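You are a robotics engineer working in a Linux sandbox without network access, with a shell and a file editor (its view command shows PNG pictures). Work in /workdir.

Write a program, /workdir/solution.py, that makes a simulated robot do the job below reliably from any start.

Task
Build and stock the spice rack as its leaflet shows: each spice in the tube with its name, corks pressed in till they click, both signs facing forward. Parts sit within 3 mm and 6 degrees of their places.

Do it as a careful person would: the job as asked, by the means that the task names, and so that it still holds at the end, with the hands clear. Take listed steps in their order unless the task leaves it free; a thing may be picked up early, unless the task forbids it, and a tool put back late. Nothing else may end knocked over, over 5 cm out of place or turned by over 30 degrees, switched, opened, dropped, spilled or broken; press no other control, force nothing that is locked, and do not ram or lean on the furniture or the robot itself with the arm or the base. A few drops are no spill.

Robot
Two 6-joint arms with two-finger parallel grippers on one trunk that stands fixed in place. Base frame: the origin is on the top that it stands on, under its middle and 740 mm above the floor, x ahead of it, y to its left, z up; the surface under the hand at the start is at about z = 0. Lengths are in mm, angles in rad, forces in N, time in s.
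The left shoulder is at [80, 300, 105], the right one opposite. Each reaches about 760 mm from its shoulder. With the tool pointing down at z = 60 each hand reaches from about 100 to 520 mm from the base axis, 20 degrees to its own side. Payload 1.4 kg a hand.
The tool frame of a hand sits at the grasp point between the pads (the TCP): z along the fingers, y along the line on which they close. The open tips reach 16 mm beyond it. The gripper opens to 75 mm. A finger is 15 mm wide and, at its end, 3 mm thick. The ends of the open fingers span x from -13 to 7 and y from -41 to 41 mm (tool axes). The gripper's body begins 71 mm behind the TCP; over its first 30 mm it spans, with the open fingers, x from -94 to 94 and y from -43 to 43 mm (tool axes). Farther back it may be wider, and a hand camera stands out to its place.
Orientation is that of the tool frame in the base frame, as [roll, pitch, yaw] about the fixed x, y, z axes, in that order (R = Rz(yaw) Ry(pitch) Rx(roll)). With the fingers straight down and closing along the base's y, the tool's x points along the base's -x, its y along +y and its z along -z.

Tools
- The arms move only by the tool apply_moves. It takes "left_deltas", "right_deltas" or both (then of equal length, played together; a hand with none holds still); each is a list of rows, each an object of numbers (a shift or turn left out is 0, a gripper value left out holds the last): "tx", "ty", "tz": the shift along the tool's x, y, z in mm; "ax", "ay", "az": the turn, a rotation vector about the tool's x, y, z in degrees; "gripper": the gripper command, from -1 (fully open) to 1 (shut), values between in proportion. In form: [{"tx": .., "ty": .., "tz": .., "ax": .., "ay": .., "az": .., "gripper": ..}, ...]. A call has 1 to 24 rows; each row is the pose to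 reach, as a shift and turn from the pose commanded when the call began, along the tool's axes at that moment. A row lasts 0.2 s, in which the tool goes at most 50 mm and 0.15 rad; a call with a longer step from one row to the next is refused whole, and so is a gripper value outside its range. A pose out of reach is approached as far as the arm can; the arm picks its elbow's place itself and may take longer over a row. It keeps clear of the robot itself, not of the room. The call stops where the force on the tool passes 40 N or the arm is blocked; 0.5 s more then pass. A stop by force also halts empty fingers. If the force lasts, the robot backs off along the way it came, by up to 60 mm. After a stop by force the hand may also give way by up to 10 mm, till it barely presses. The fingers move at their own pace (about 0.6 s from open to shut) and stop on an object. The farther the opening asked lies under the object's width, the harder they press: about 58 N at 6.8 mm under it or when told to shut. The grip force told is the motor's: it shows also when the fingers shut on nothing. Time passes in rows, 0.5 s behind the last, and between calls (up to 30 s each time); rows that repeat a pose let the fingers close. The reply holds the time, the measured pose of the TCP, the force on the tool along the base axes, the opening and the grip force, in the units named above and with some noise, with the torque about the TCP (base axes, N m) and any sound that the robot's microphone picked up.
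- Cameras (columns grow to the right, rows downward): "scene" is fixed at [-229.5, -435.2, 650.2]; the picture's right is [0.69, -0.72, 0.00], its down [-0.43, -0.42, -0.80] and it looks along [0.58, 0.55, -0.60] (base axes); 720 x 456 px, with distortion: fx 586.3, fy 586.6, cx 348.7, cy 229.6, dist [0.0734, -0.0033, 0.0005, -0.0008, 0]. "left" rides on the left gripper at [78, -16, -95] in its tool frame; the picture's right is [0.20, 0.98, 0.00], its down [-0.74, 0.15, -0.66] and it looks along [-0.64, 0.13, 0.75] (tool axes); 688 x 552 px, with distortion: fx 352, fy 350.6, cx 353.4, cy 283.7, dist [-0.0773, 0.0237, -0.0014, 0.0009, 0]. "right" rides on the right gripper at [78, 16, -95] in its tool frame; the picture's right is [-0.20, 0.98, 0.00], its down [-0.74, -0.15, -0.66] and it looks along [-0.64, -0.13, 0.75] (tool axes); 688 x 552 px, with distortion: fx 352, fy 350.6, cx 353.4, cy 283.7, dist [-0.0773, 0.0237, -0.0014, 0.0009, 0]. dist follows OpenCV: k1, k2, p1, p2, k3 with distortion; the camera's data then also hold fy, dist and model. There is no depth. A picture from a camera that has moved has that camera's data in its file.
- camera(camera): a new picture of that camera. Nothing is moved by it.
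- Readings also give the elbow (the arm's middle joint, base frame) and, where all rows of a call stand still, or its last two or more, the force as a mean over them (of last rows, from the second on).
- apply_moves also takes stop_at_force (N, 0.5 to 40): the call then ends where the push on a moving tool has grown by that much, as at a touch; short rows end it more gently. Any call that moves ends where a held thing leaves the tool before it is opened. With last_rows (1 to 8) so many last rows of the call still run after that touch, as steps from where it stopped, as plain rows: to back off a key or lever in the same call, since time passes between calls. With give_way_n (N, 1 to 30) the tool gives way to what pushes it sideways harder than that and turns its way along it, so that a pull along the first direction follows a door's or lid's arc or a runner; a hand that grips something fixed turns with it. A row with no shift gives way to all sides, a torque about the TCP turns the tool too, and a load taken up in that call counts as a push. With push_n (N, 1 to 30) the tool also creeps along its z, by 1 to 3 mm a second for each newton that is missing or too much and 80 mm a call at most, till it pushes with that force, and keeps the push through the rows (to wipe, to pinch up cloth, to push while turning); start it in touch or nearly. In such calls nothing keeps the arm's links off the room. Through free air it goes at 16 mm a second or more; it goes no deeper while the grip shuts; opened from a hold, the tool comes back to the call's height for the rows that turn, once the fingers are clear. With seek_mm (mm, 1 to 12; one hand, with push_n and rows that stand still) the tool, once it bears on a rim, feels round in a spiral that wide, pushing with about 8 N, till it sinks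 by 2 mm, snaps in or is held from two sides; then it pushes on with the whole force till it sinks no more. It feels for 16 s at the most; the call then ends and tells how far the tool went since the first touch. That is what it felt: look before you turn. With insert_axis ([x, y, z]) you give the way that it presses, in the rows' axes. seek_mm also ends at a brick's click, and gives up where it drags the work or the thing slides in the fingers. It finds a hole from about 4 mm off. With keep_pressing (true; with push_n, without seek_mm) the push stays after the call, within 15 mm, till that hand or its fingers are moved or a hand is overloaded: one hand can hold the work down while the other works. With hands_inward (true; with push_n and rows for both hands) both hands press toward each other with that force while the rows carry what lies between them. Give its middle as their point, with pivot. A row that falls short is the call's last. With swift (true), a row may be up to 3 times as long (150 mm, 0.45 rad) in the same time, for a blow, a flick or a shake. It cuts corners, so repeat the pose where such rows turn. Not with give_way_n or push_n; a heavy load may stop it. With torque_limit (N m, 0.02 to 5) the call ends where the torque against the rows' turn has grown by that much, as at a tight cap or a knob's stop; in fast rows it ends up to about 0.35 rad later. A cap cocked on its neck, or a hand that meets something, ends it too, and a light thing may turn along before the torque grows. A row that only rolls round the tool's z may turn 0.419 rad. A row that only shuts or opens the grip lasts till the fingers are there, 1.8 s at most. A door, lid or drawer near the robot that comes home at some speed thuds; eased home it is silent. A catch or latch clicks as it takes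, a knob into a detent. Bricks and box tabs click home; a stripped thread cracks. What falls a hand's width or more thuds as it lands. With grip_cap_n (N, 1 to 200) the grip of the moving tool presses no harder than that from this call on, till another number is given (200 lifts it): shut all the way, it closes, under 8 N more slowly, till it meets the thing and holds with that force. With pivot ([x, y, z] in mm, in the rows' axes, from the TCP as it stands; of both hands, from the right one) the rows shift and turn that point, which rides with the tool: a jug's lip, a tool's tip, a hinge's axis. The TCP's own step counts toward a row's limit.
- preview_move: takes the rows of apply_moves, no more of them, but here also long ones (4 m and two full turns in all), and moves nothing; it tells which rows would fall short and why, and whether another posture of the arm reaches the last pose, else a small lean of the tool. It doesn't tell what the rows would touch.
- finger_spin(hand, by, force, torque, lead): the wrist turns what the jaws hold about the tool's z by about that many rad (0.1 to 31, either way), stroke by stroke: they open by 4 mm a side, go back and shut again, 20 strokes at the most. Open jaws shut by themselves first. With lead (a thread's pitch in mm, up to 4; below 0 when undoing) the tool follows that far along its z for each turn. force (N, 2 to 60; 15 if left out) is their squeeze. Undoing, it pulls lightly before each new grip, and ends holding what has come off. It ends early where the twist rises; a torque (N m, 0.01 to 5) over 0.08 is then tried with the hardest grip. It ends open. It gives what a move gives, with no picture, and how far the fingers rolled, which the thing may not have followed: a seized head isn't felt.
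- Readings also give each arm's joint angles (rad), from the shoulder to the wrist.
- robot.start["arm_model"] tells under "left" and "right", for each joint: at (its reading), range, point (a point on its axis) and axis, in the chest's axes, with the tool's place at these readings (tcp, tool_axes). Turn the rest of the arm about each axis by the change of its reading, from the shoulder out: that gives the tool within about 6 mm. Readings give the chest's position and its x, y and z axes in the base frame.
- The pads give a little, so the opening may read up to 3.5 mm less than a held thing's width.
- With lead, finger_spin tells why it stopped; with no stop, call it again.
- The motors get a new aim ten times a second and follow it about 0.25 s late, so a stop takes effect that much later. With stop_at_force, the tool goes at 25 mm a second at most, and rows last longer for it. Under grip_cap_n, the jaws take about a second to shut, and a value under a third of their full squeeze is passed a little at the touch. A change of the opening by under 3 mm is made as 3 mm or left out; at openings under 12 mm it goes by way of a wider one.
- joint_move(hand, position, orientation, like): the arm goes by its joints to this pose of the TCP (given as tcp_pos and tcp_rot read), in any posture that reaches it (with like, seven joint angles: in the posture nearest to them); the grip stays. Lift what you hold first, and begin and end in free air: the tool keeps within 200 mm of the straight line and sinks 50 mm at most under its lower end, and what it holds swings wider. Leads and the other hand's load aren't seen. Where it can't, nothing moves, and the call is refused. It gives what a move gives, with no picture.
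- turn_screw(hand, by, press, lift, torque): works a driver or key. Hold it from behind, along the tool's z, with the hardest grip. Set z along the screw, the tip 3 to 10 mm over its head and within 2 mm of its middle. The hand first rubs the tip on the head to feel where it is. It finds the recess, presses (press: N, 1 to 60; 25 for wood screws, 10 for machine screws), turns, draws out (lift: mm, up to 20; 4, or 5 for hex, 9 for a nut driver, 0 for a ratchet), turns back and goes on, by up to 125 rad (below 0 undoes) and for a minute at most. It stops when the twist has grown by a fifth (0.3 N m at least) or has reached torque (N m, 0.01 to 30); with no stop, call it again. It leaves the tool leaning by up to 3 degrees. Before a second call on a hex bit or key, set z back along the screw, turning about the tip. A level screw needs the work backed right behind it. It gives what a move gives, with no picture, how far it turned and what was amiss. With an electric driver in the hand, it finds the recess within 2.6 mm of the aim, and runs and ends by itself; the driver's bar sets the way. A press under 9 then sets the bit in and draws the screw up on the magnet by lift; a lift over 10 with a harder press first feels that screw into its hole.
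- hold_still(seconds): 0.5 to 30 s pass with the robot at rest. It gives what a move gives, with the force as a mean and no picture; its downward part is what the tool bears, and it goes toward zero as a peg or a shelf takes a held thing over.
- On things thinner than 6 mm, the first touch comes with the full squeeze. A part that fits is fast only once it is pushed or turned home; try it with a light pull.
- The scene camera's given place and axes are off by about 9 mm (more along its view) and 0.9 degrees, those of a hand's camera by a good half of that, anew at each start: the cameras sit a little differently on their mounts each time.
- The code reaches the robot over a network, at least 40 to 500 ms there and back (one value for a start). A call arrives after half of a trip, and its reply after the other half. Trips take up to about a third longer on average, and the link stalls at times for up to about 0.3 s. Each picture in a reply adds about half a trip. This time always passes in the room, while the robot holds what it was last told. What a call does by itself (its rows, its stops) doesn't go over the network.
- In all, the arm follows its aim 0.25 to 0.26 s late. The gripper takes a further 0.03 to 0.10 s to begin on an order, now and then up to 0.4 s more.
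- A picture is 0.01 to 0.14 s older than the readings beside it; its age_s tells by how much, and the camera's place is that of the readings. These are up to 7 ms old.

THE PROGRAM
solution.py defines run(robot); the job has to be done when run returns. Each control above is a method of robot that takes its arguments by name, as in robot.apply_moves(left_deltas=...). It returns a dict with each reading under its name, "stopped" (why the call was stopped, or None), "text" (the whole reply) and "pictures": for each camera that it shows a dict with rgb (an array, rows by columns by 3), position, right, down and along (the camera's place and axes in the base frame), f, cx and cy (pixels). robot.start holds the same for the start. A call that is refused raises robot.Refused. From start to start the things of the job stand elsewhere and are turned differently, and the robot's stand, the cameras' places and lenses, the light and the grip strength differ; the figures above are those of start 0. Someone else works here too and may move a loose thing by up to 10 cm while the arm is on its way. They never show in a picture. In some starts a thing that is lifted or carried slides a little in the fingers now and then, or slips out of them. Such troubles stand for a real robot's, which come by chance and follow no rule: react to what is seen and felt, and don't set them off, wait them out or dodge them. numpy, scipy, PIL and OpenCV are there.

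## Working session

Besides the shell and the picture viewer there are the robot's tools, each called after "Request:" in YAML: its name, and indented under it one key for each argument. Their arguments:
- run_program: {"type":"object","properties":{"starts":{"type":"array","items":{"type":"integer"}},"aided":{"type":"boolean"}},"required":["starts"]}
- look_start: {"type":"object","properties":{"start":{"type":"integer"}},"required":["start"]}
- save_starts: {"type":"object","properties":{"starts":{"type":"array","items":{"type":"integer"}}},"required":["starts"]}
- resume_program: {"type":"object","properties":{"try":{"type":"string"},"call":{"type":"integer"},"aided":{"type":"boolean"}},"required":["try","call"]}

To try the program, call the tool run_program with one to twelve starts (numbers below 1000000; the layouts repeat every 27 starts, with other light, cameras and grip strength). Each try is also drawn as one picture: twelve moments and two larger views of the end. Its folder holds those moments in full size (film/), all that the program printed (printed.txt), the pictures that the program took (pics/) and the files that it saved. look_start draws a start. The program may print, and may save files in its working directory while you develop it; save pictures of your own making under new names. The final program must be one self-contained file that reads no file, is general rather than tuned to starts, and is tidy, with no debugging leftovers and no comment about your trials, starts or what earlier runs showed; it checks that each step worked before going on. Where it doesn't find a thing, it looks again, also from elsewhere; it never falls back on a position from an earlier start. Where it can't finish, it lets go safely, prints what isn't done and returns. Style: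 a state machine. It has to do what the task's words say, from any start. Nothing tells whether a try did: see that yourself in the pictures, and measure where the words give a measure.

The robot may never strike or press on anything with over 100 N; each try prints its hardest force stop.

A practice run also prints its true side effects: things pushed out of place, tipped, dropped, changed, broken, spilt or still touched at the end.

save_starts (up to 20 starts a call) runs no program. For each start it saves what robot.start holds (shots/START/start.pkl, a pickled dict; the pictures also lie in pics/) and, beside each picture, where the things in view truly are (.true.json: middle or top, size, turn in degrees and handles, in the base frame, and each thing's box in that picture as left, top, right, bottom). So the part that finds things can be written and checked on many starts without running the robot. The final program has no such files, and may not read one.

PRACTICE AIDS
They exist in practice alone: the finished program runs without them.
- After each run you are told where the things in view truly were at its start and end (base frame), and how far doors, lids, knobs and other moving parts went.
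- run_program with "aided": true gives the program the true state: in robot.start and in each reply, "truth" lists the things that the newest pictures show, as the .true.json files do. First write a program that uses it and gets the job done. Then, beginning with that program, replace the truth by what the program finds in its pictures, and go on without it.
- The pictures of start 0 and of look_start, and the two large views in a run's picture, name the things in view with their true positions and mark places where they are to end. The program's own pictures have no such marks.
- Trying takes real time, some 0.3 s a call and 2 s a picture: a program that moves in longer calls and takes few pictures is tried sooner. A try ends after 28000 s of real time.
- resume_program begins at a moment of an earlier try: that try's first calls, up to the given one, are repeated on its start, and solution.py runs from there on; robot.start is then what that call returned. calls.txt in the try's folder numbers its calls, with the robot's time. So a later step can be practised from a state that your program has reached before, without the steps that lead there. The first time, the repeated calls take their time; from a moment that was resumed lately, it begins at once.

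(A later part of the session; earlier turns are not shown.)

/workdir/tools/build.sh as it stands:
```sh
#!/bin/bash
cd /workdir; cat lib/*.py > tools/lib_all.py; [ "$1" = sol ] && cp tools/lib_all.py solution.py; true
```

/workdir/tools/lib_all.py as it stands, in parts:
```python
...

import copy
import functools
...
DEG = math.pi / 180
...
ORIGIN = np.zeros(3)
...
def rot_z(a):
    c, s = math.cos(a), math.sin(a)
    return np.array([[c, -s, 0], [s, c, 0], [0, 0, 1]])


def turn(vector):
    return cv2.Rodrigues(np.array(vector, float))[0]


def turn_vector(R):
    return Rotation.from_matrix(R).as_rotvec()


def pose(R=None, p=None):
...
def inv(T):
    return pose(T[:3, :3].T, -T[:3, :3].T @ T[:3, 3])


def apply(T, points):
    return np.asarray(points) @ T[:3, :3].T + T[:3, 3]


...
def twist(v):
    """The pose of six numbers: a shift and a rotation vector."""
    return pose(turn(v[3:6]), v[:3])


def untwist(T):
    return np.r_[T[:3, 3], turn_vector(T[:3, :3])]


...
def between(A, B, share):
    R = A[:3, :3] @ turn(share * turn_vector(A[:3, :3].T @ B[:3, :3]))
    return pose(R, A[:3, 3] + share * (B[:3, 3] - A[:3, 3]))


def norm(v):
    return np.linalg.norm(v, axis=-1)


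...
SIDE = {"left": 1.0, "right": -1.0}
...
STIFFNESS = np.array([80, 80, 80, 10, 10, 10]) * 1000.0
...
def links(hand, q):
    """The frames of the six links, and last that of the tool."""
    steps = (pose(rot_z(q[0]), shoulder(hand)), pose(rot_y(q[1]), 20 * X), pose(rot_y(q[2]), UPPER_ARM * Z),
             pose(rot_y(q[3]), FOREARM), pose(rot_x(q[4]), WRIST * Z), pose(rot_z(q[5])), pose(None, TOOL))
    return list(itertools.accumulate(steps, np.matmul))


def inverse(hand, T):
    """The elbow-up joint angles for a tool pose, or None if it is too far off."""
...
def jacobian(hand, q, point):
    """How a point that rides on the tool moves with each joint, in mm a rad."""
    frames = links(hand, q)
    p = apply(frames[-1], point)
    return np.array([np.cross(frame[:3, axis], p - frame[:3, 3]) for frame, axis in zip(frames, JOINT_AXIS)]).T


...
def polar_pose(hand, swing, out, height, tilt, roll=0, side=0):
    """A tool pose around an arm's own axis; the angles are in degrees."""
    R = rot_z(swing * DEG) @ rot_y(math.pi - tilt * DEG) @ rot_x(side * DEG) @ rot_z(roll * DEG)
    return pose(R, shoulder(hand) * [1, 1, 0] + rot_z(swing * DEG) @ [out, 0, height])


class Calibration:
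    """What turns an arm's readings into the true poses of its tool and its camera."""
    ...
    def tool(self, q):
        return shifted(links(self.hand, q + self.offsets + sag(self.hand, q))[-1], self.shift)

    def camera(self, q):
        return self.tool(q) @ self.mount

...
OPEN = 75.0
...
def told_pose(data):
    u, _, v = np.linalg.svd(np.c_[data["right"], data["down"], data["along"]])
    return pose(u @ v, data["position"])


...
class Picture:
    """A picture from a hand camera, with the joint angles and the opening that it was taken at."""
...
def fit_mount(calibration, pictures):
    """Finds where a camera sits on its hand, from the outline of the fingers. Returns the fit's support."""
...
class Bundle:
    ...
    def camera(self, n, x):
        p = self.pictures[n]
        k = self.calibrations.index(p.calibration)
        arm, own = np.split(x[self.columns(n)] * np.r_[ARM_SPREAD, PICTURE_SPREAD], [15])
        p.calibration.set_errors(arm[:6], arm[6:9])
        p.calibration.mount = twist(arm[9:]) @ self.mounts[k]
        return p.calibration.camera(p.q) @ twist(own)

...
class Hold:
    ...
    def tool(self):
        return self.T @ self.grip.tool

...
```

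```bash
cd /workdir; cat > lib/70_arm.py <<'E'

# ---------------------------------------------------------------------------------------------
# An arm
# ---------------------------------------------------------------------------------------------

MOST_ROWS = 24
SHAKE = np.array([0.6, 1, -1, 0.7, -0.7, 0.6]) * DEG


class Trouble(Exception):
    """A step didn't work."""


def floats(values):
    return [float(v) for v in values]


class Arm:
    """Moves an arm to true poses. q holds its joint readings and aim the joint angles that it was last told."""

    def __init__(self, robot, hand):
        self.robot, self.hand = robot, hand
        self.heard = ""
        self.note(robot.start)
        self.aim = self.q
        self.bias = np.zeros(6)
        self.anchored = False
        self.barred = []
        self.calibration = Calibration(hand, np.eye(4))

    def note(self, reply):
        R = Rotation.from_euler("xyz", reply[f"{self.hand}_tcp_rot"]).as_matrix()
        self.q = inverse(self.hand, pose(R, reply[f"{self.hand}_tcp_pos"]))
        self.gap = reply[f"{self.hand}_finger_gap"]
        self.heard += str(reply.get("heard", ""))
        return reply

    def flange(self, q):
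        return links(self.hand, q)[-1]

    @property
    def T(self):
        return self.calibration.tool(self.q)

    def angles(self, T):
        q = self.calibration.angles(T)
        if q is None:
            raise Trouble(f"a pose is out of the {self.hand} arm's reach")
        return q

    def anchor(self):
        """Tells the arm to stay where it is, so that its command is known exactly."""
        T, aim = self.flange(self.q), self.q
        side = -SIDE[self.hand]
        like = np.insert(self.q * [side, 1, 1, 1, side, side] + [0, 0, 0, 0, math.pi / 2, 0], 2, 0)
        with contextlib.suppress(self.robot.Refused):
            reply = self.note(self.robot.joint_move(hand=self.hand, position=floats(T[:3, 3]), like=floats(like),
                                                    orientation=floats(Rotation.from_matrix(T[:3, :3]).as_euler("xyz"))))
            self.aim, self.anchored = aim, not reply["stopped"]

    def rows(self, aims):
        back = inv(self.flange(self.aim))
        steps = (untwist(back @ self.flange(q)) / [1, 1, 1, DEG, DEG, DEG] for q in aims)
        return [dict(zip(("tx", "ty", "tz", "ax", "ay", "az"), floats(step))) for step in steps]

    def can_reach(self, q):
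        """Asks whether the arm may go to these joint angles, and bars them if not."""
        rows = self.rows(np.linspace(self.aim, q, 7)[1:])
        text = self.robot.preview_move(**{f"{self.hand}_deltas": rows})["text"]
        if "every row is in reach" not in text:
            self.barred.append(q)
        return "every row is in reach" in text

    def play(self, aims, grip=None, **options):
        """Plays one row for each set of joint angles."""
        for first in range(0, len(aims), MOST_ROWS):
            some = aims[first:first + MOST_ROWS]
            rows = self.rows(some)
            if grip is not None:
                rows[0]["gripper"] = float(grip)
            reply = self.note(self.robot.apply_moves(**{f"{self.hand}_deltas": rows}, **options))
            self.aim = some[-1]
            if reply["stopped"]:
                self.aim, self.anchored = self.q, False
                raise Trouble(f"the {self.hand} arm was stopped: {reply['stopped']}")

    def follow(self, way, pace=0.8):
        """Goes through joint angles, starting and ending gently."""
        way = np.array([self.aim, *(q + self.bias for q in way)])
        fine = np.vstack([way[:1]] + [np.linspace(a, b, 9)[1:] for a, b in zip(way, way[1:])])
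        steps = [untwist(inv(self.flange(a)) @ self.flange(b)) for a, b in zip(fine, fine[1:])]
        along = np.r_[0, np.cumsum([max(norm(s[:3]) / 45, norm(s[3:]) / 0.135, 1e-6) for s in steps])] / pace
        n = math.ceil(along[-1]) + 2
        speed = np.minimum(1, np.minimum(np.arange(n) + 1, n - np.arange(n)) / 3)
        marks = np.cumsum(speed) / speed.sum() * along[-1]
        self.play(np.array([np.interp(marks, along, joint) for joint in fine.T]).T)

    def slide(self, T, pace=0.2):
        """Goes along the straight line to a pose."""
        here = self.calibration.tool(self.aim - self.bias)
        count = 2 + int(norm(T[:3, 3] - here[:3, 3]) / 15)
        self.follow([self.angles(between(here, T, (k + 1) / count)) for k in range(count)], pace)

    def ease(self, T, rows=8, shake=1.2, force=ORIGIN, point=ORIGIN):
        """Goes straight to a pose in so many rows, with a fading shake that frees the joints from their friction.

        With a force, the aims lie as far beyond the pose as makes a point on the tool press with that force.
        """
        end = self.angles(T) + self.bias + force @ jacobian(self.hand, self.q, point) / STIFFNESS
        if np.abs(end - self.aim).max() > 2.5 * DEG * rows:
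            raise Trouble(f"the {self.hand} arm is too far from where it should be")
        aims = np.linspace(self.aim, end, rows + 1)[1:]
        k = np.arange(MOST_ROWS)
        self.play(aims[np.minimum(k, rows - 1)] + (shake * (-1) ** k * (1 - k / k[-1]))[:, None] * SHAKE)

    def settle(self, T, point=ORIGIN, tolerance=0.5):
        """Brings a point on the tool to where T has it, in free air, and learns the arm's bias on the way."""
        for _ in range(3):
            self.ease(T)
            if norm((apply(T, point) - apply(self.T, point)) * [1, 1, 0.5]) < tolerance:
                return
            self.bias = np.clip(self.bias + 0.6 * (self.aim - self.q - self.bias), -1.5 * DEG, 1.5 * DEG)

    def open_to(self, gap):
        self.play([self.aim], grip=1 - 2 * gap / OPEN)

    def shut(self, squeeze):
        self.play([self.aim], grip=1, grip_cap_n=squeeze)
        self.play([self.aim] * 2)

    def snapshot(self):
        return self.robot.camera(camera=self.hand)["pictures"][self.hand]

    def picture(self):
        return Picture(self.snapshot(), self.calibration, self.gap)

    def find_camera(self):
        """Finds where the camera sits on the hand, from the fingers at several openings. Returns the fit's support."""
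        shots = []
        for gap in (OPEN, OPEN / 2, OPEN / 10):
            self.open_to(gap)
            shots.append((self.snapshot(), self.gap, inv(self.flange(self.q))))
        told = twist(np.mean([untwist(back @ told_pose(data)) for data, _, back in shots], 0))
        self.calibration = Calibration(self.hand, told)
        return fit_mount(self.calibration, [Picture(data, self.calibration, gap) for data, gap, _ in shots])

E
sed -i 's/^import copy$/import contextlib\nimport copy/' lib/10_geometry.py
cat > src/head.py <<'E'

import pickle, time, os, traceback
LOG=[]
class Rec:
    def __init__(s,r): s.r=r; s.start=r.start; s.Refused=r.Refused
    def __getattr__(s,n):
        def f(**k):
            try: o=getattr(s.r,n)(**k)
            except s.Refused as e:
                LOG.append((n,k,{'refused':str(e)}));raise
            LOG.append((n,k,{**o,'pictures':{c:{**p,'rgb':cv2.imencode('.png',np.ascontiguousarray(p['rgb'],np.uint8))[1]} for c,p in o.get('pictures',{}).items()}})); return o
        return f
def P(*a): print(*[np.round(x,1) if isinstance(x,(np.ndarray,float,np.floating)) else x for x in a])
def err(T,G): return np.r_[T[:3,3]-G[:3,3],np.degrees(turn_vector(T[:3,:3]@G[:3,:3].T))]
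E
cat > src/s1.py <<'E'
SURVEY = {
 'left': [(85, 280, 200, 20, -90, 35), (80, 260, 200, 15, 10, 20), (45, 330, 210, 15, 80, 15), (25, 240, 200, 15, 0, 0), (45, 220, 240, 30, -100, 10), (10, 310, 240, 25, -110, 25), (-5, 300, 210, 15, -40, 15), (-5, 200, 210, 18, 20, -15), (-30, 220, 200, 15, -20, 0), (-25, 320, 210, 25, -110, 35), (-45, 240, 220, 25, -110, 15), (-55, 260, 200, 15, -10, 10), (-40, 340, 200, 20, 40, -15), (-65, 170, 240, 35, 110, 0)],
 'right': [(-5, 240, 200, 15, -90, -5), (5, 300, 210, 15, -30, 15), (10, 210, 200, 15, 20, -15), (35, 220, 200, 15, -10, 0), (30, 230, 220, 30, 90, -25), (40, 330, 220, 25, 110, -35), (60, 270, 220, 35, 110, -35), (55, 260, 200, 15, 10, -10), (45, 340, 200, 20, -40, 15), (65, 170, 240, 35, -110, 0)]}
def run(robot):
    robot=Rec(robot);arms=[Arm(robot,h) for h in SIDE]
    for a in arms:
        T=a.T;out=rot_z(a.q[0])@X
        a.follow([a.angles(pose(turn(np.cross(out,Z)*t*DEG)@T[:3,:3],T[:3,3]+z*Z-b*out)) for z,t,b in [(20,1,0),(45,6,0),(70,12,8),(95,18,25),(110,22,45)]],.6);a.anchor()
        a.follow([inverse(a.hand,polar_pose(a.hand,25*SIDE[a.hand],250,300,65))]);s=a.find_camera()
        a.follow([inverse(a.hand,polar_pose(a.hand,50*SIDE[a.hand],220,260,35))])
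    for a in arms:
        for p in SURVEY[a.hand]:
            a.follow([inverse(a.hand,polar_pose(a.hand,*p))]);a.snapshot()
        a.follow([inverse(a.hand,polar_pose(a.hand,50*SIDE[a.hand],220,260,35))])
    pickle.dump((robot.start,LOG),open('log.pkl','wb'))
E
tools/build.sh; cat tools/lib_all.py src/head.py src/s1.py > solution.py; python -c "import ast;ast.parse(open('solution.py').read())"
```

```text
(no output)
```

Request:
run_program:
  starts: [31,32,34,35,37,39,41,42]
  aided: true

```text
start 31: the program ran to its end; ended at 131 s after 72 calls; force stops 0; side effects: none; picture: runs/011_start31/film.png
truly, at the start (base frame, mm): rack base middle [417.0, 84.0, 11.0], turned -84.0 degrees; top rail middle [190.0, 159.0, 6.0], turned 0.0 degrees; rack upright middle [377.0, -107.0, 42.0], turned -90.0 degrees; rack upright middle [377.0, -163.0, 42.0], turned -90.0 degrees; red-labelled tube middle [164.0, 298.0, 53.0], turned 64.0 degrees; long cinnamon bark middle [428.0, 266.0, 45.0], turned -95.0 degrees; blue-labelled tube middle [433.0, 325.0, 58.0], turned -95.0 degrees; vanilla pod bundle middle [338.0, 273.0, 47.0], turned -95.0 degrees; green-labelled tube middle [239.0, 15.0, 53.0], turned 129.0 degrees; lemongrass stalk middle [248.0, 281.0, 47.0], turned -95.0 degrees; header sign middle [451.0, -135.0, 90.0], turned -90.0 degrees; price sign middle [310.0, -135.0, 23.0], turned -90.0 degrees; cork stopper middle [121.0, -72.0, 13.0], turned 176.0 degrees; cork stopper middle [139.0, 0.0, 13.0], turned 156.0 degrees; cork stopper middle [313.0, 28.0, 13.0], turned -71.0 degrees; iron bridge middle [410.0, -315.0, 27.0], turned -90.0 degrees
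truly, at the end (base frame, mm): rack base middle [417.0, 84.0, 11.0], turned -84.0 degrees; top rail middle [190.0, 159.0, 6.0], turned 0.0 degrees; rack upright middle [377.0, -107.0, 42.0], turned -90.0 degrees; rack upright middle [377.0, -163.0, 42.0], turned -90.0 degrees; red-labelled tube middle [164.0, 298.0, 53.0], turned 64.0 degrees; long cinnamon bark middle [428.0, 266.0, 45.0], turned -95.0 degrees; blue-labelled tube middle [433.0, 325.0, 58.0], turned -95.0 degrees; vanilla pod bundle middle [338.0, 273.0, 47.0], turned -95.0 degrees; green-labelled tube middle [239.0, 15.0, 53.0], turned 129.0 degrees; lemongrass stalk middle [248.0, 281.0, 47.0], turned -95.0 degrees; header sign middle [451.0, -135.0, 90.0], turned -90.0 degrees; price sign middle [310.0, -135.0, 23.0], turned -90.0 degrees; cork stopper middle [121.0, -72.0, 13.0], turned 176.0 degrees; cork stopper middle [139.0, 0.0, 13.0], turned 156.0 degrees; cork stopper middle [313.0, 28.0, 13.0], turned -71.0 degrees; napkin middle [128.0, 517.0, 17.0], its own corners [[145.0, 559.0, 1.0], [205.0, 531.0, 13.0], [173.0, 482.0, 10.0], [17.0, 543.0, 1.0]], 30% lying open

start 32: the program ran to its end; ended at 128 s after 72 calls; force stops 0; side effects: none; picture: runs/011_start32/film.png
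truly, at the start (base frame, mm): rack base middle [338.0, 380.0, 11.0], turned -91.0 degrees; top rail middle [232.0, 340.0, 6.0], turned 80.0 degrees; rack upright middle [377.0, 193.0, 42.0], turned -90.0 degrees; rack upright middle [377.0, 137.0, 42.0], turned -90.0 degrees; red-labelled tube middle [95.0, 509.0, 53.0], turned -3.0 degrees; long cinnamon bark middle [427.0, 549.0, 45.0], turned -90.0 degrees; blue-labelled tube middle [397.0, 661.0, 53.0], turned 9.0 degrees; vanilla pod bundle middle [337.0, 549.0, 47.0], turned -90.0 degrees; green-labelled tube middle [312.0, 660.0, 53.0], turned 62.0 degrees; lemongrass stalk middle [247.0, 549.0, 47.0], turned -90.0 degrees; header sign middle [451.0, 165.0, 90.0], turned -90.0 degrees; price sign middle [310.0, 165.0, 23.0], turned -90.0 degrees; cork stopper middle [186.0, 127.0, 13.0], turned -146.0 degrees; cork stopper middle [147.0, 444.0, 13.0], turned -149.0 degrees; cork stopper middle [208.0, 16.0, 13.0], turned -16.0 degrees; steel crank middle [367.0, -381.0, 9.0], turned -90.0 degrees
truly, at the end (base frame, mm): rack base middle [338.0, 380.0, 11.0], turned -91.0 degrees; top rail middle [232.0, 340.0, 6.0], turned 80.0 degrees; rack upright middle [377.0, 193.0, 42.0], turned -90.0 degrees; rack upright middle [377.0, 137.0, 42.0], turned -90.0 degrees; red-labelled tube middle [95.0, 509.0, 53.0], turned -3.0 degrees; long cinnamon bark middle [427.0, 549.0, 45.0], turned -90.0 degrees; blue-labelled tube middle [397.0, 661.0, 53.0], turned 9.0 degrees; vanilla pod bundle middle [337.0, 549.0, 47.0], turned -90.0 degrees; green-labelled tube middle [312.0, 660.0, 53.0], turned 62.0 degrees; lemongrass stalk middle [247.0, 549.0, 47.0], turned -90.0 degrees; header sign middle [451.0,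 165.0, 90.0], turned -90.0 degrees; price sign middle [310.0, 165.0, 23.0], turned -90.0 degrees; cork stopper middle [186.0, 127.0, 13.0], turned -146.0 degrees; cork stopper middle [147.0, 444.0, 13.0], turned -149.0 degrees; cork stopper middle [208.0, 16.0, 13.0], turned -16.0 degrees; filling stand middle [337.0, 580.0, 9.0], turned -90.0 degrees

start 34: the program ran to its end; ended at 129 s after 72 calls; force stops 0; side effects: none; picture: runs/011_start34/film.png
truly, at the start (base frame, mm): rack base middle [371.0, 58.0, 11.0], turned -87.0 degrees; top rail middle [245.0, 56.0, 6.0], turned -92.0 degrees; rack upright middle [349.0, -125.0, 42.0], turned -84.0 degrees; rack upright middle [355.0, -181.0, 42.0], turned -84.0 degrees; red-labelled tube middle [180.0, 321.0, 53.0], turned -113.0 degrees; long cinnamon bark middle [438.0, 244.0, 45.0], turned -89.0 degrees; blue-labelled tube middle [436.0, 304.0, 58.0], turned -89.0 degrees; vanilla pod bundle middle [348.0, 241.0, 47.0], turned -89.0 degrees; green-labelled tube middle [353.0, 363.0, 53.0], turned -53.0 degrees; lemongrass stalk middle [258.0, 239.0, 47.0], turned -89.0 degrees; header sign middle [425.0, -145.0, 90.0], turned -84.0 degrees; price sign middle [286.0, -160.0, 23.0], turned -84.0 degrees; cork stopper middle [492.0, -188.0, 13.0], turned 93.0 degrees; cork stopper middle [148.0, 139.0, 13.0], turned 58.0 degrees; cork stopper middle [152.0, -31.0, 13.0], turned 57.0 degrees; iron bridge middle [410.0, -315.0, 27.0], turned -90.0 degrees
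truly, at the end (base frame, mm): rack base middle [371.0, 58.0, 11.0], turned -87.0 degrees; top rail middle [245.0, 56.0, 6.0], turned -92.0 degrees; rack upright middle [349.0, -125.0, 42.0], turned -84.0 degrees; rack upright middle [355.0, -181.0, 42.0], turned -84.0 degrees; red-labelled tube middle [180.0, 321.0, 53.0], turned -113.0 degrees; long cinnamon bark middle [438.0, 244.0, 45.0], turned -89.0 degrees; blue-labelled tube middle [436.0, 304.0, 58.0], turned -89.0 degrees; vanilla pod bundle middle [348.0, 241.0, 47.0], turned -89.0 degrees; green-labelled tube middle [353.0, 363.0, 53.0], turned -53.0 degrees; lemongrass stalk middle [258.0, 239.0, 47.0], turned -89.0 degrees; header sign middle [425.0, -145.0, 90.0], turned -84.0 degrees; price sign middle [286.0, -160.0, 23.0], turned -84.0 degrees; cork stopper middle [492.0, -188.0, 13.0], turned 93.0 degrees; cork stopper middle [148.0, 139.0, 13.0], turned 58.0 degrees; cork stopper middle [152.0, -31.0, 13.0], turned 57.0 degrees; napkin middle [128.0, 517.0, 17.0], its own corners [[145.0, 559.0, 1.0], [205.0, 531.0, 13.0], [173.0, 482.0, 10.0], [17.0, 543.0, 1.0]], 30% lying open

start 35: the program ran to its end; ended at 137 s after 72 calls; force stops 0; side effects: none; picture: runs/011_start35/film.png
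truly, at the start (base frame, mm): rack base middle [407.0, 84.0, 11.0], turned -100.0 degrees; top rail middle [191.0, 137.0, 6.0], turned -11.0 degrees; rack upright middle [277.0, -109.0, 42.0], turned -88.0 degrees; rack upright middle [279.0, -165.0, 42.0], turned -88.0 degrees; red-labelled tube middle [337.0, 309.0, 58.0], turned -90.0 degrees; long cinnamon bark middle [427.0, 249.0, 45.0], turned -90.0 degrees; blue-labelled tube middle [269.0, 363.0, 53.0], turned 112.0 degrees; vanilla pod bundle middle [337.0, 249.0, 47.0], turned -90.0 degrees; green-labelled tube middle [386.0, 361.0, 53.0], turned 57.0 degrees; lemongrass stalk middle [247.0, 249.0, 47.0], turned -90.0 degrees; header sign middle [352.0, -135.0, 90.0], turned -88.0 degrees; price sign middle [211.0, -139.0, 23.0], turned -88.0 degrees; cork stopper middle [212.0, -15.0, 13.0], turned 6.0 degrees; cork stopper middle [128.0, 7.0, 13.0], turned -119.0 degrees; cork stopper middle [296.0, -15.0, 13.0], turned -58.0 degrees; iron bridge middle [410.0, -315.0, 27.0], turned -90.0 degrees
truly, at the end (base frame, mm): rack base middle [407.0, 84.0, 11.0], turned -100.0 degrees; top rail middle [191.0, 137.0, 6.0], turned -11.0 degrees; rack upright middle [277.0, -109.0, 42.0], turned -88.0 degrees; rack upright middle [279.0, -165.0, 42.0], turned -88.0 degrees; red-labelled tube middle [337.0, 309.0, 58.0], turned -90.0 degrees; long cinnamon bark middle [427.0, 249.0, 45.0], turned -90.0 degrees; blue-labelled tube middle [269.0, 363.0, 53.0], turned 112.0 degrees; vanilla pod bundle middle [337.0, 249.0, 47.0], turned -90.0 degrees; green-labelled tube middle [386.0, 361.0, 53.0], turned 57.0 degrees; lemongrass stalk middle [247.0, 249.0, 47.0], turned -90.0 degrees; header sign middle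 [352.0, -135.0, 90.0], turned -88.0 degrees; price sign middle [211.0, -139.0, 23.0], turned -88.0 degrees; cork stopper middle [212.0, -15.0, 13.0], turned 6.0 degrees; cork stopper middle [128.0, 7.0, 13.0], turned -119.0 degrees; cork stopper middle [296.0, -15.0, 13.0], turned -58.0 degrees; napkin middle [128.0, 517.0, 17.0], its own corners [[145.0, 559.0, 1.0], [205.0, 531.0, 13.0], [173.0, 482.0, 10.0], [17.0, 543.0, 1.0]], 30% lying open

start 37: the program ran to its end; ended at 127 s after 72 calls; force stops 0; side effects: none; picture: runs/011_start37/film.png
truly, at the start (base frame, mm): rack base middle [398.0, 195.0, 11.0], turned -97.0 degrees; top rail middle [188.0, 112.0, 6.0], turned -7.0 degrees; rack upright middle [316.0, 14.0, 42.0], turned -87.0 degrees; rack upright middle [319.0, -42.0, 42.0], turned -87.0 degrees; red-labelled tube middle [172.0, 372.0, 53.0], turned -43.0 degrees; long cinnamon bark middle [427.0, 349.0, 45.0], turned -90.0 degrees; vanilla pod bundle middle [337.0, 349.0, 47.0], turned -90.0 degrees; green-labelled tube middle [162.0, 297.0, 53.0], turned -148.0 degrees; lemongrass stalk middle [247.0, 349.0, 47.0], turned -90.0 degrees; header sign middle [392.0, -10.0, 90.0], turned -87.0 degrees; price sign middle [251.0, -18.0, 23.0], turned -87.0 degrees; cork stopper middle [466.0, -19.0, 13.0], turned 123.0 degrees; cork stopper middle [273.0, 270.0, 13.0], turned 114.0 degrees; cork stopper middle [183.0, -48.0, 13.0], turned -69.0 degrees; burr spindle middle [465.0, -250.0, 64.0], turned -90.0 degrees; iron bridge middle [410.0, -215.0, 27.0], turned -90.0 degrees
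truly, at the end (base frame, mm): rack base middle [398.0, 195.0, 11.0], turned -97.0 degrees; top rail middle [188.0, 112.0, 6.0], turned -7.0 degrees; rack upright middle [316.0, 14.0, 42.0], turned -87.0 degrees; rack upright middle [319.0, -42.0, 42.0], turned -87.0 degrees; red-labelled tube middle [172.0, 372.0, 53.0], turned -43.0 degrees; long cinnamon bark middle [427.0, 349.0, 45.0], turned -90.0 degrees; blue-labelled tube middle [132.0, 442.0, 53.0], turned 105.0 degrees; vanilla pod bundle middle [337.0, 349.0, 47.0], turned -90.0 degrees; green-labelled tube middle [162.0, 297.0, 53.0], turned -148.0 degrees; lemongrass stalk middle [247.0, 349.0, 47.0], turned -90.0 degrees; header sign middle [392.0, -10.0, 90.0], turned -87.0 degrees; price sign middle [251.0, -18.0, 23.0], turned -87.0 degrees; cork stopper middle [466.0, -19.0, 13.0], turned 123.0 degrees; cork stopper middle [273.0, 270.0, 13.0], turned 114.0 degrees; cork stopper middle [183.0, -48.0, 13.0], turned -69.0 degrees; napkin middle [128.0, 617.0, 17.0], its own corners [[145.0, 659.0, 1.0], [205.0, 631.0, 13.0], [173.0, 582.0, 10.0], [17.0, 643.0, 1.0]], 30% lying open

start 39: the program ran to its end; ended at 144 s after 72 calls; force stops 0; side effects: none; picture: runs/011_start39/film.png
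truly, at the start (base frame, mm): rack base middle [384.0, 72.0, 11.0], turned -92.0 degrees; top rail middle [251.0, 81.0, 6.0], turned -86.0 degrees; rack upright middle [332.0, -103.0, 42.0], turned -101.0 degrees; rack upright middle [321.0, -157.0, 42.0], turned -101.0 degrees; red-labelled tube middle [275.0, 364.0, 53.0], turned 173.0 degrees; long cinnamon bark middle [417.0, 238.0, 45.0], turned -92.0 degrees; blue-labelled tube middle [119.0, 164.0, 53.0], turned 117.0 degrees; vanilla pod bundle middle [327.0, 241.0, 47.0], turned -92.0 degrees; green-labelled tube middle [181.0, 145.0, 53.0], turned -138.0 degrees; lemongrass stalk middle [237.0, 244.0, 47.0], turned -92.0 degrees; header sign middle [399.0, -145.0, 90.0], turned -101.0 degrees; price sign middle [261.0, -117.0, 23.0], turned -101.0 degrees; cork stopper middle [178.0, -89.0, 13.0], turned -26.0 degrees; cork stopper middle [153.0, 39.0, 13.0], turned -115.0 degrees; cork stopper middle [169.0, -178.0, 13.0], turned -7.0 degrees; iron bridge middle [410.0, -315.0, 27.0], turned -90.0 degrees
truly, at the end (base frame, mm): rack base middle [384.0, 72.0, 11.0], turned -92.0 degrees; top rail middle [251.0, 81.0, 6.0], turned -86.0 degrees; rack upright middle [332.0, -103.0, 42.0], turned -101.0 degrees; rack upright middle [321.0, -157.0, 42.0], turned -101.0 degrees; red-labelled tube middle [275.0, 364.0, 53.0], turned 173.0 degrees; long cinnamon bark middle [417.0, 238.0, 45.0], turned -92.0 degrees; blue-labelled tube middle [119.0, 164.0, 53.0], turned 117.0 degrees; vanilla pod bundle middle [327.0, 241.0, 47.0], turned -92.0 degrees; green-labelled tube middle [181.0, 145.0, 53.0], turned -138.0 degrees; lemongrass stalk middle [237.0, 244.0, 47.0], turned -92.0 degrees; header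 sign middle [399.0, -145.0, 90.0], turned -101.0 degrees; price sign middle [261.0, -117.0, 23.0], turned -101.0 degrees; cork stopper middle [178.0, -89.0, 13.0], turned -26.0 degrees; cork stopper middle [153.0, 39.0, 13.0], turned -115.0 degrees; cork stopper middle [169.0, -178.0, 13.0], turned -7.0 degrees; napkin middle [128.0, 517.0, 17.0], its own corners [[145.0, 559.0, 1.0], [205.0, 531.0, 13.0], [173.0, 482.0, 10.0], [17.0, 543.0, 1.0]], 30% lying open

start 41: the program ran to its end; ended at 141 s after 72 calls; force stops 0; side effects: none; picture: runs/011_start41/film.png
truly, at the start (base frame, mm): rack base middle [388.0, 279.0, 11.0], turned -91.0 degrees; top rail middle [260.0, 263.0, 6.0], turned -70.0 degrees; rack upright middle [377.0, 93.0, 42.0], turned -90.0 degrees; rack upright middle [377.0, 37.0, 42.0], turned -90.0 degrees; red-labelled tube middle [100.0, 451.0, 53.0], turned -113.0 degrees; long cinnamon bark middle [416.0, 439.0, 45.0], turned -92.0 degrees; blue-labelled tube middle [456.0, 561.0, 53.0], turned -114.0 degrees; vanilla pod bundle middle [326.0, 442.0, 47.0], turned -92.0 degrees; green-labelled tube middle [337.0, 564.0, 53.0], turned -92.0 degrees; lemongrass stalk middle [236.0, 444.0, 47.0], turned -92.0 degrees; header sign middle [451.0, 65.0, 90.0], turned -90.0 degrees; price sign middle [310.0, 65.0, 23.0], turned -90.0 degrees; cork stopper middle [139.0, 146.0, 13.0], turned 176.0 degrees; cork stopper middle [211.0, -60.0, 13.0], turned 136.0 degrees; cork stopper middle [109.0, 34.0, 13.0], turned 32.0 degrees; walnut mill box middle [402.0, -310.0, 67.0], turned -90.0 degrees
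truly, at the end (base frame, mm): rack base middle [388.0, 279.0, 11.0], turned -91.0 degrees; top rail middle [260.0, 263.0, 6.0], turned -70.0 degrees; rack upright middle [377.0, 93.0, 42.0], turned -90.0 degrees; rack upright middle [377.0, 37.0, 42.0], turned -90.0 degrees; red-labelled tube middle [100.0, 451.0, 53.0], turned -113.0 degrees; long cinnamon bark middle [416.0, 439.0, 45.0], turned -92.0 degrees; blue-labelled tube middle [456.0, 561.0, 53.0], turned -114.0 degrees; vanilla pod bundle middle [326.0, 442.0, 47.0], turned -92.0 degrees; green-labelled tube middle [337.0, 564.0, 53.0], turned -92.0 degrees; lemongrass stalk middle [236.0, 444.0, 47.0], turned -92.0 degrees; header sign middle [451.0, 65.0, 90.0], turned -90.0 degrees; price sign middle [310.0, 65.0, 23.0], turned -90.0 degrees; cork stopper middle [139.0, 146.0, 13.0], turned 176.0 degrees; cork stopper middle [211.0, -60.0, 13.0], turned 136.0 degrees; cork stopper middle [109.0, 34.0, 13.0], turned 32.0 degrees; filling stand middle [327.0, 473.0, 9.0], turned -92.0 degrees

start 42: the program ran to its end; ended at 149 s after 72 calls; force stops 0; side effects: none; picture: runs/011_start42/film.png
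truly, at the start (base frame, mm): rack base middle [370.0, 62.0, 11.0], turned -88.0 degrees; top rail middle [156.0, 48.0, 6.0], turned -94.0 degrees; rack upright middle [377.0, -107.0, 42.0], turned -90.0 degrees; rack upright middle [377.0, -163.0, 42.0], turned -90.0 degrees; red-labelled tube middle [229.0, 60.0, 53.0], turned -91.0 degrees; long cinnamon bark middle [376.0, 233.0, 45.0], turned -91.0 degrees; blue-labelled tube middle [469.0, 37.0, 53.0], turned 54.0 degrees; vanilla pod bundle middle [286.0, 234.0, 47.0], turned -91.0 degrees; green-labelled tube middle [450.0, 267.0, 53.0], turned 1.0 degrees; lemongrass stalk middle [197.0, 234.0, 47.0], turned -91.0 degrees; header sign middle [451.0, -135.0, 90.0], turned -90.0 degrees; price sign middle [310.0, -135.0, 23.0], turned -90.0 degrees; cork stopper middle [209.0, -124.0, 13.0], turned 26.0 degrees; cork stopper middle [280.0, -23.0, 13.0], turned 168.0 degrees; cork stopper middle [195.0, -257.0, 13.0], turned 19.0 degrees; iron bridge middle [410.0, -315.0, 27.0], turned -90.0 degrees
truly, at the end (base frame, mm): rack base middle [370.0, 62.0, 11.0], turned -88.0 degrees; top rail middle [156.0, 48.0, 6.0], turned -94.0 degrees; rack upright middle [377.0, -107.0, 42.0], turned -90.0 degrees; rack upright middle [377.0, -163.0, 42.0], turned -90.0 degrees; red-labelled tube middle [229.0, 60.0, 53.0], turned -91.0 degrees; long cinnamon bark middle [376.0, 233.0, 45.0], turned -91.0 degrees; blue-labelled tube middle [469.0, 37.0, 53.0], turned 54.0 degrees; vanilla pod bundle middle [286.0, 234.0, 47.0], turned -91.0 degrees; green-labelled tube middle [450.0, 267.0, 53.0], turned 1.0 degrees; lemongrass stalk middle [197.0, 234.0, 47.0], turned -91.0 degrees; header sign middle [451.0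, -135.0, 90.0], turned -90.0 degrees; price sign middle [310.0, -135.0, 23.0], turned -90.0 degrees; cork stopper middle [209.0, -124.0, 13.0], turned 26.0 degrees; cork stopper middle [280.0, -23.0, 13.0], turned 168.0 degrees; cork stopper middle [195.0, -257.0, 13.0], turned 19.0 degrees; napkin middle [128.0, 517.0, 17.0], its own corners [[145.0, 559.0, 1.0], [205.0, 531.0, 13.0], [173.0, 482.0, 10.0], [17.0, 543.0, 1.0]], 30% lying open
```

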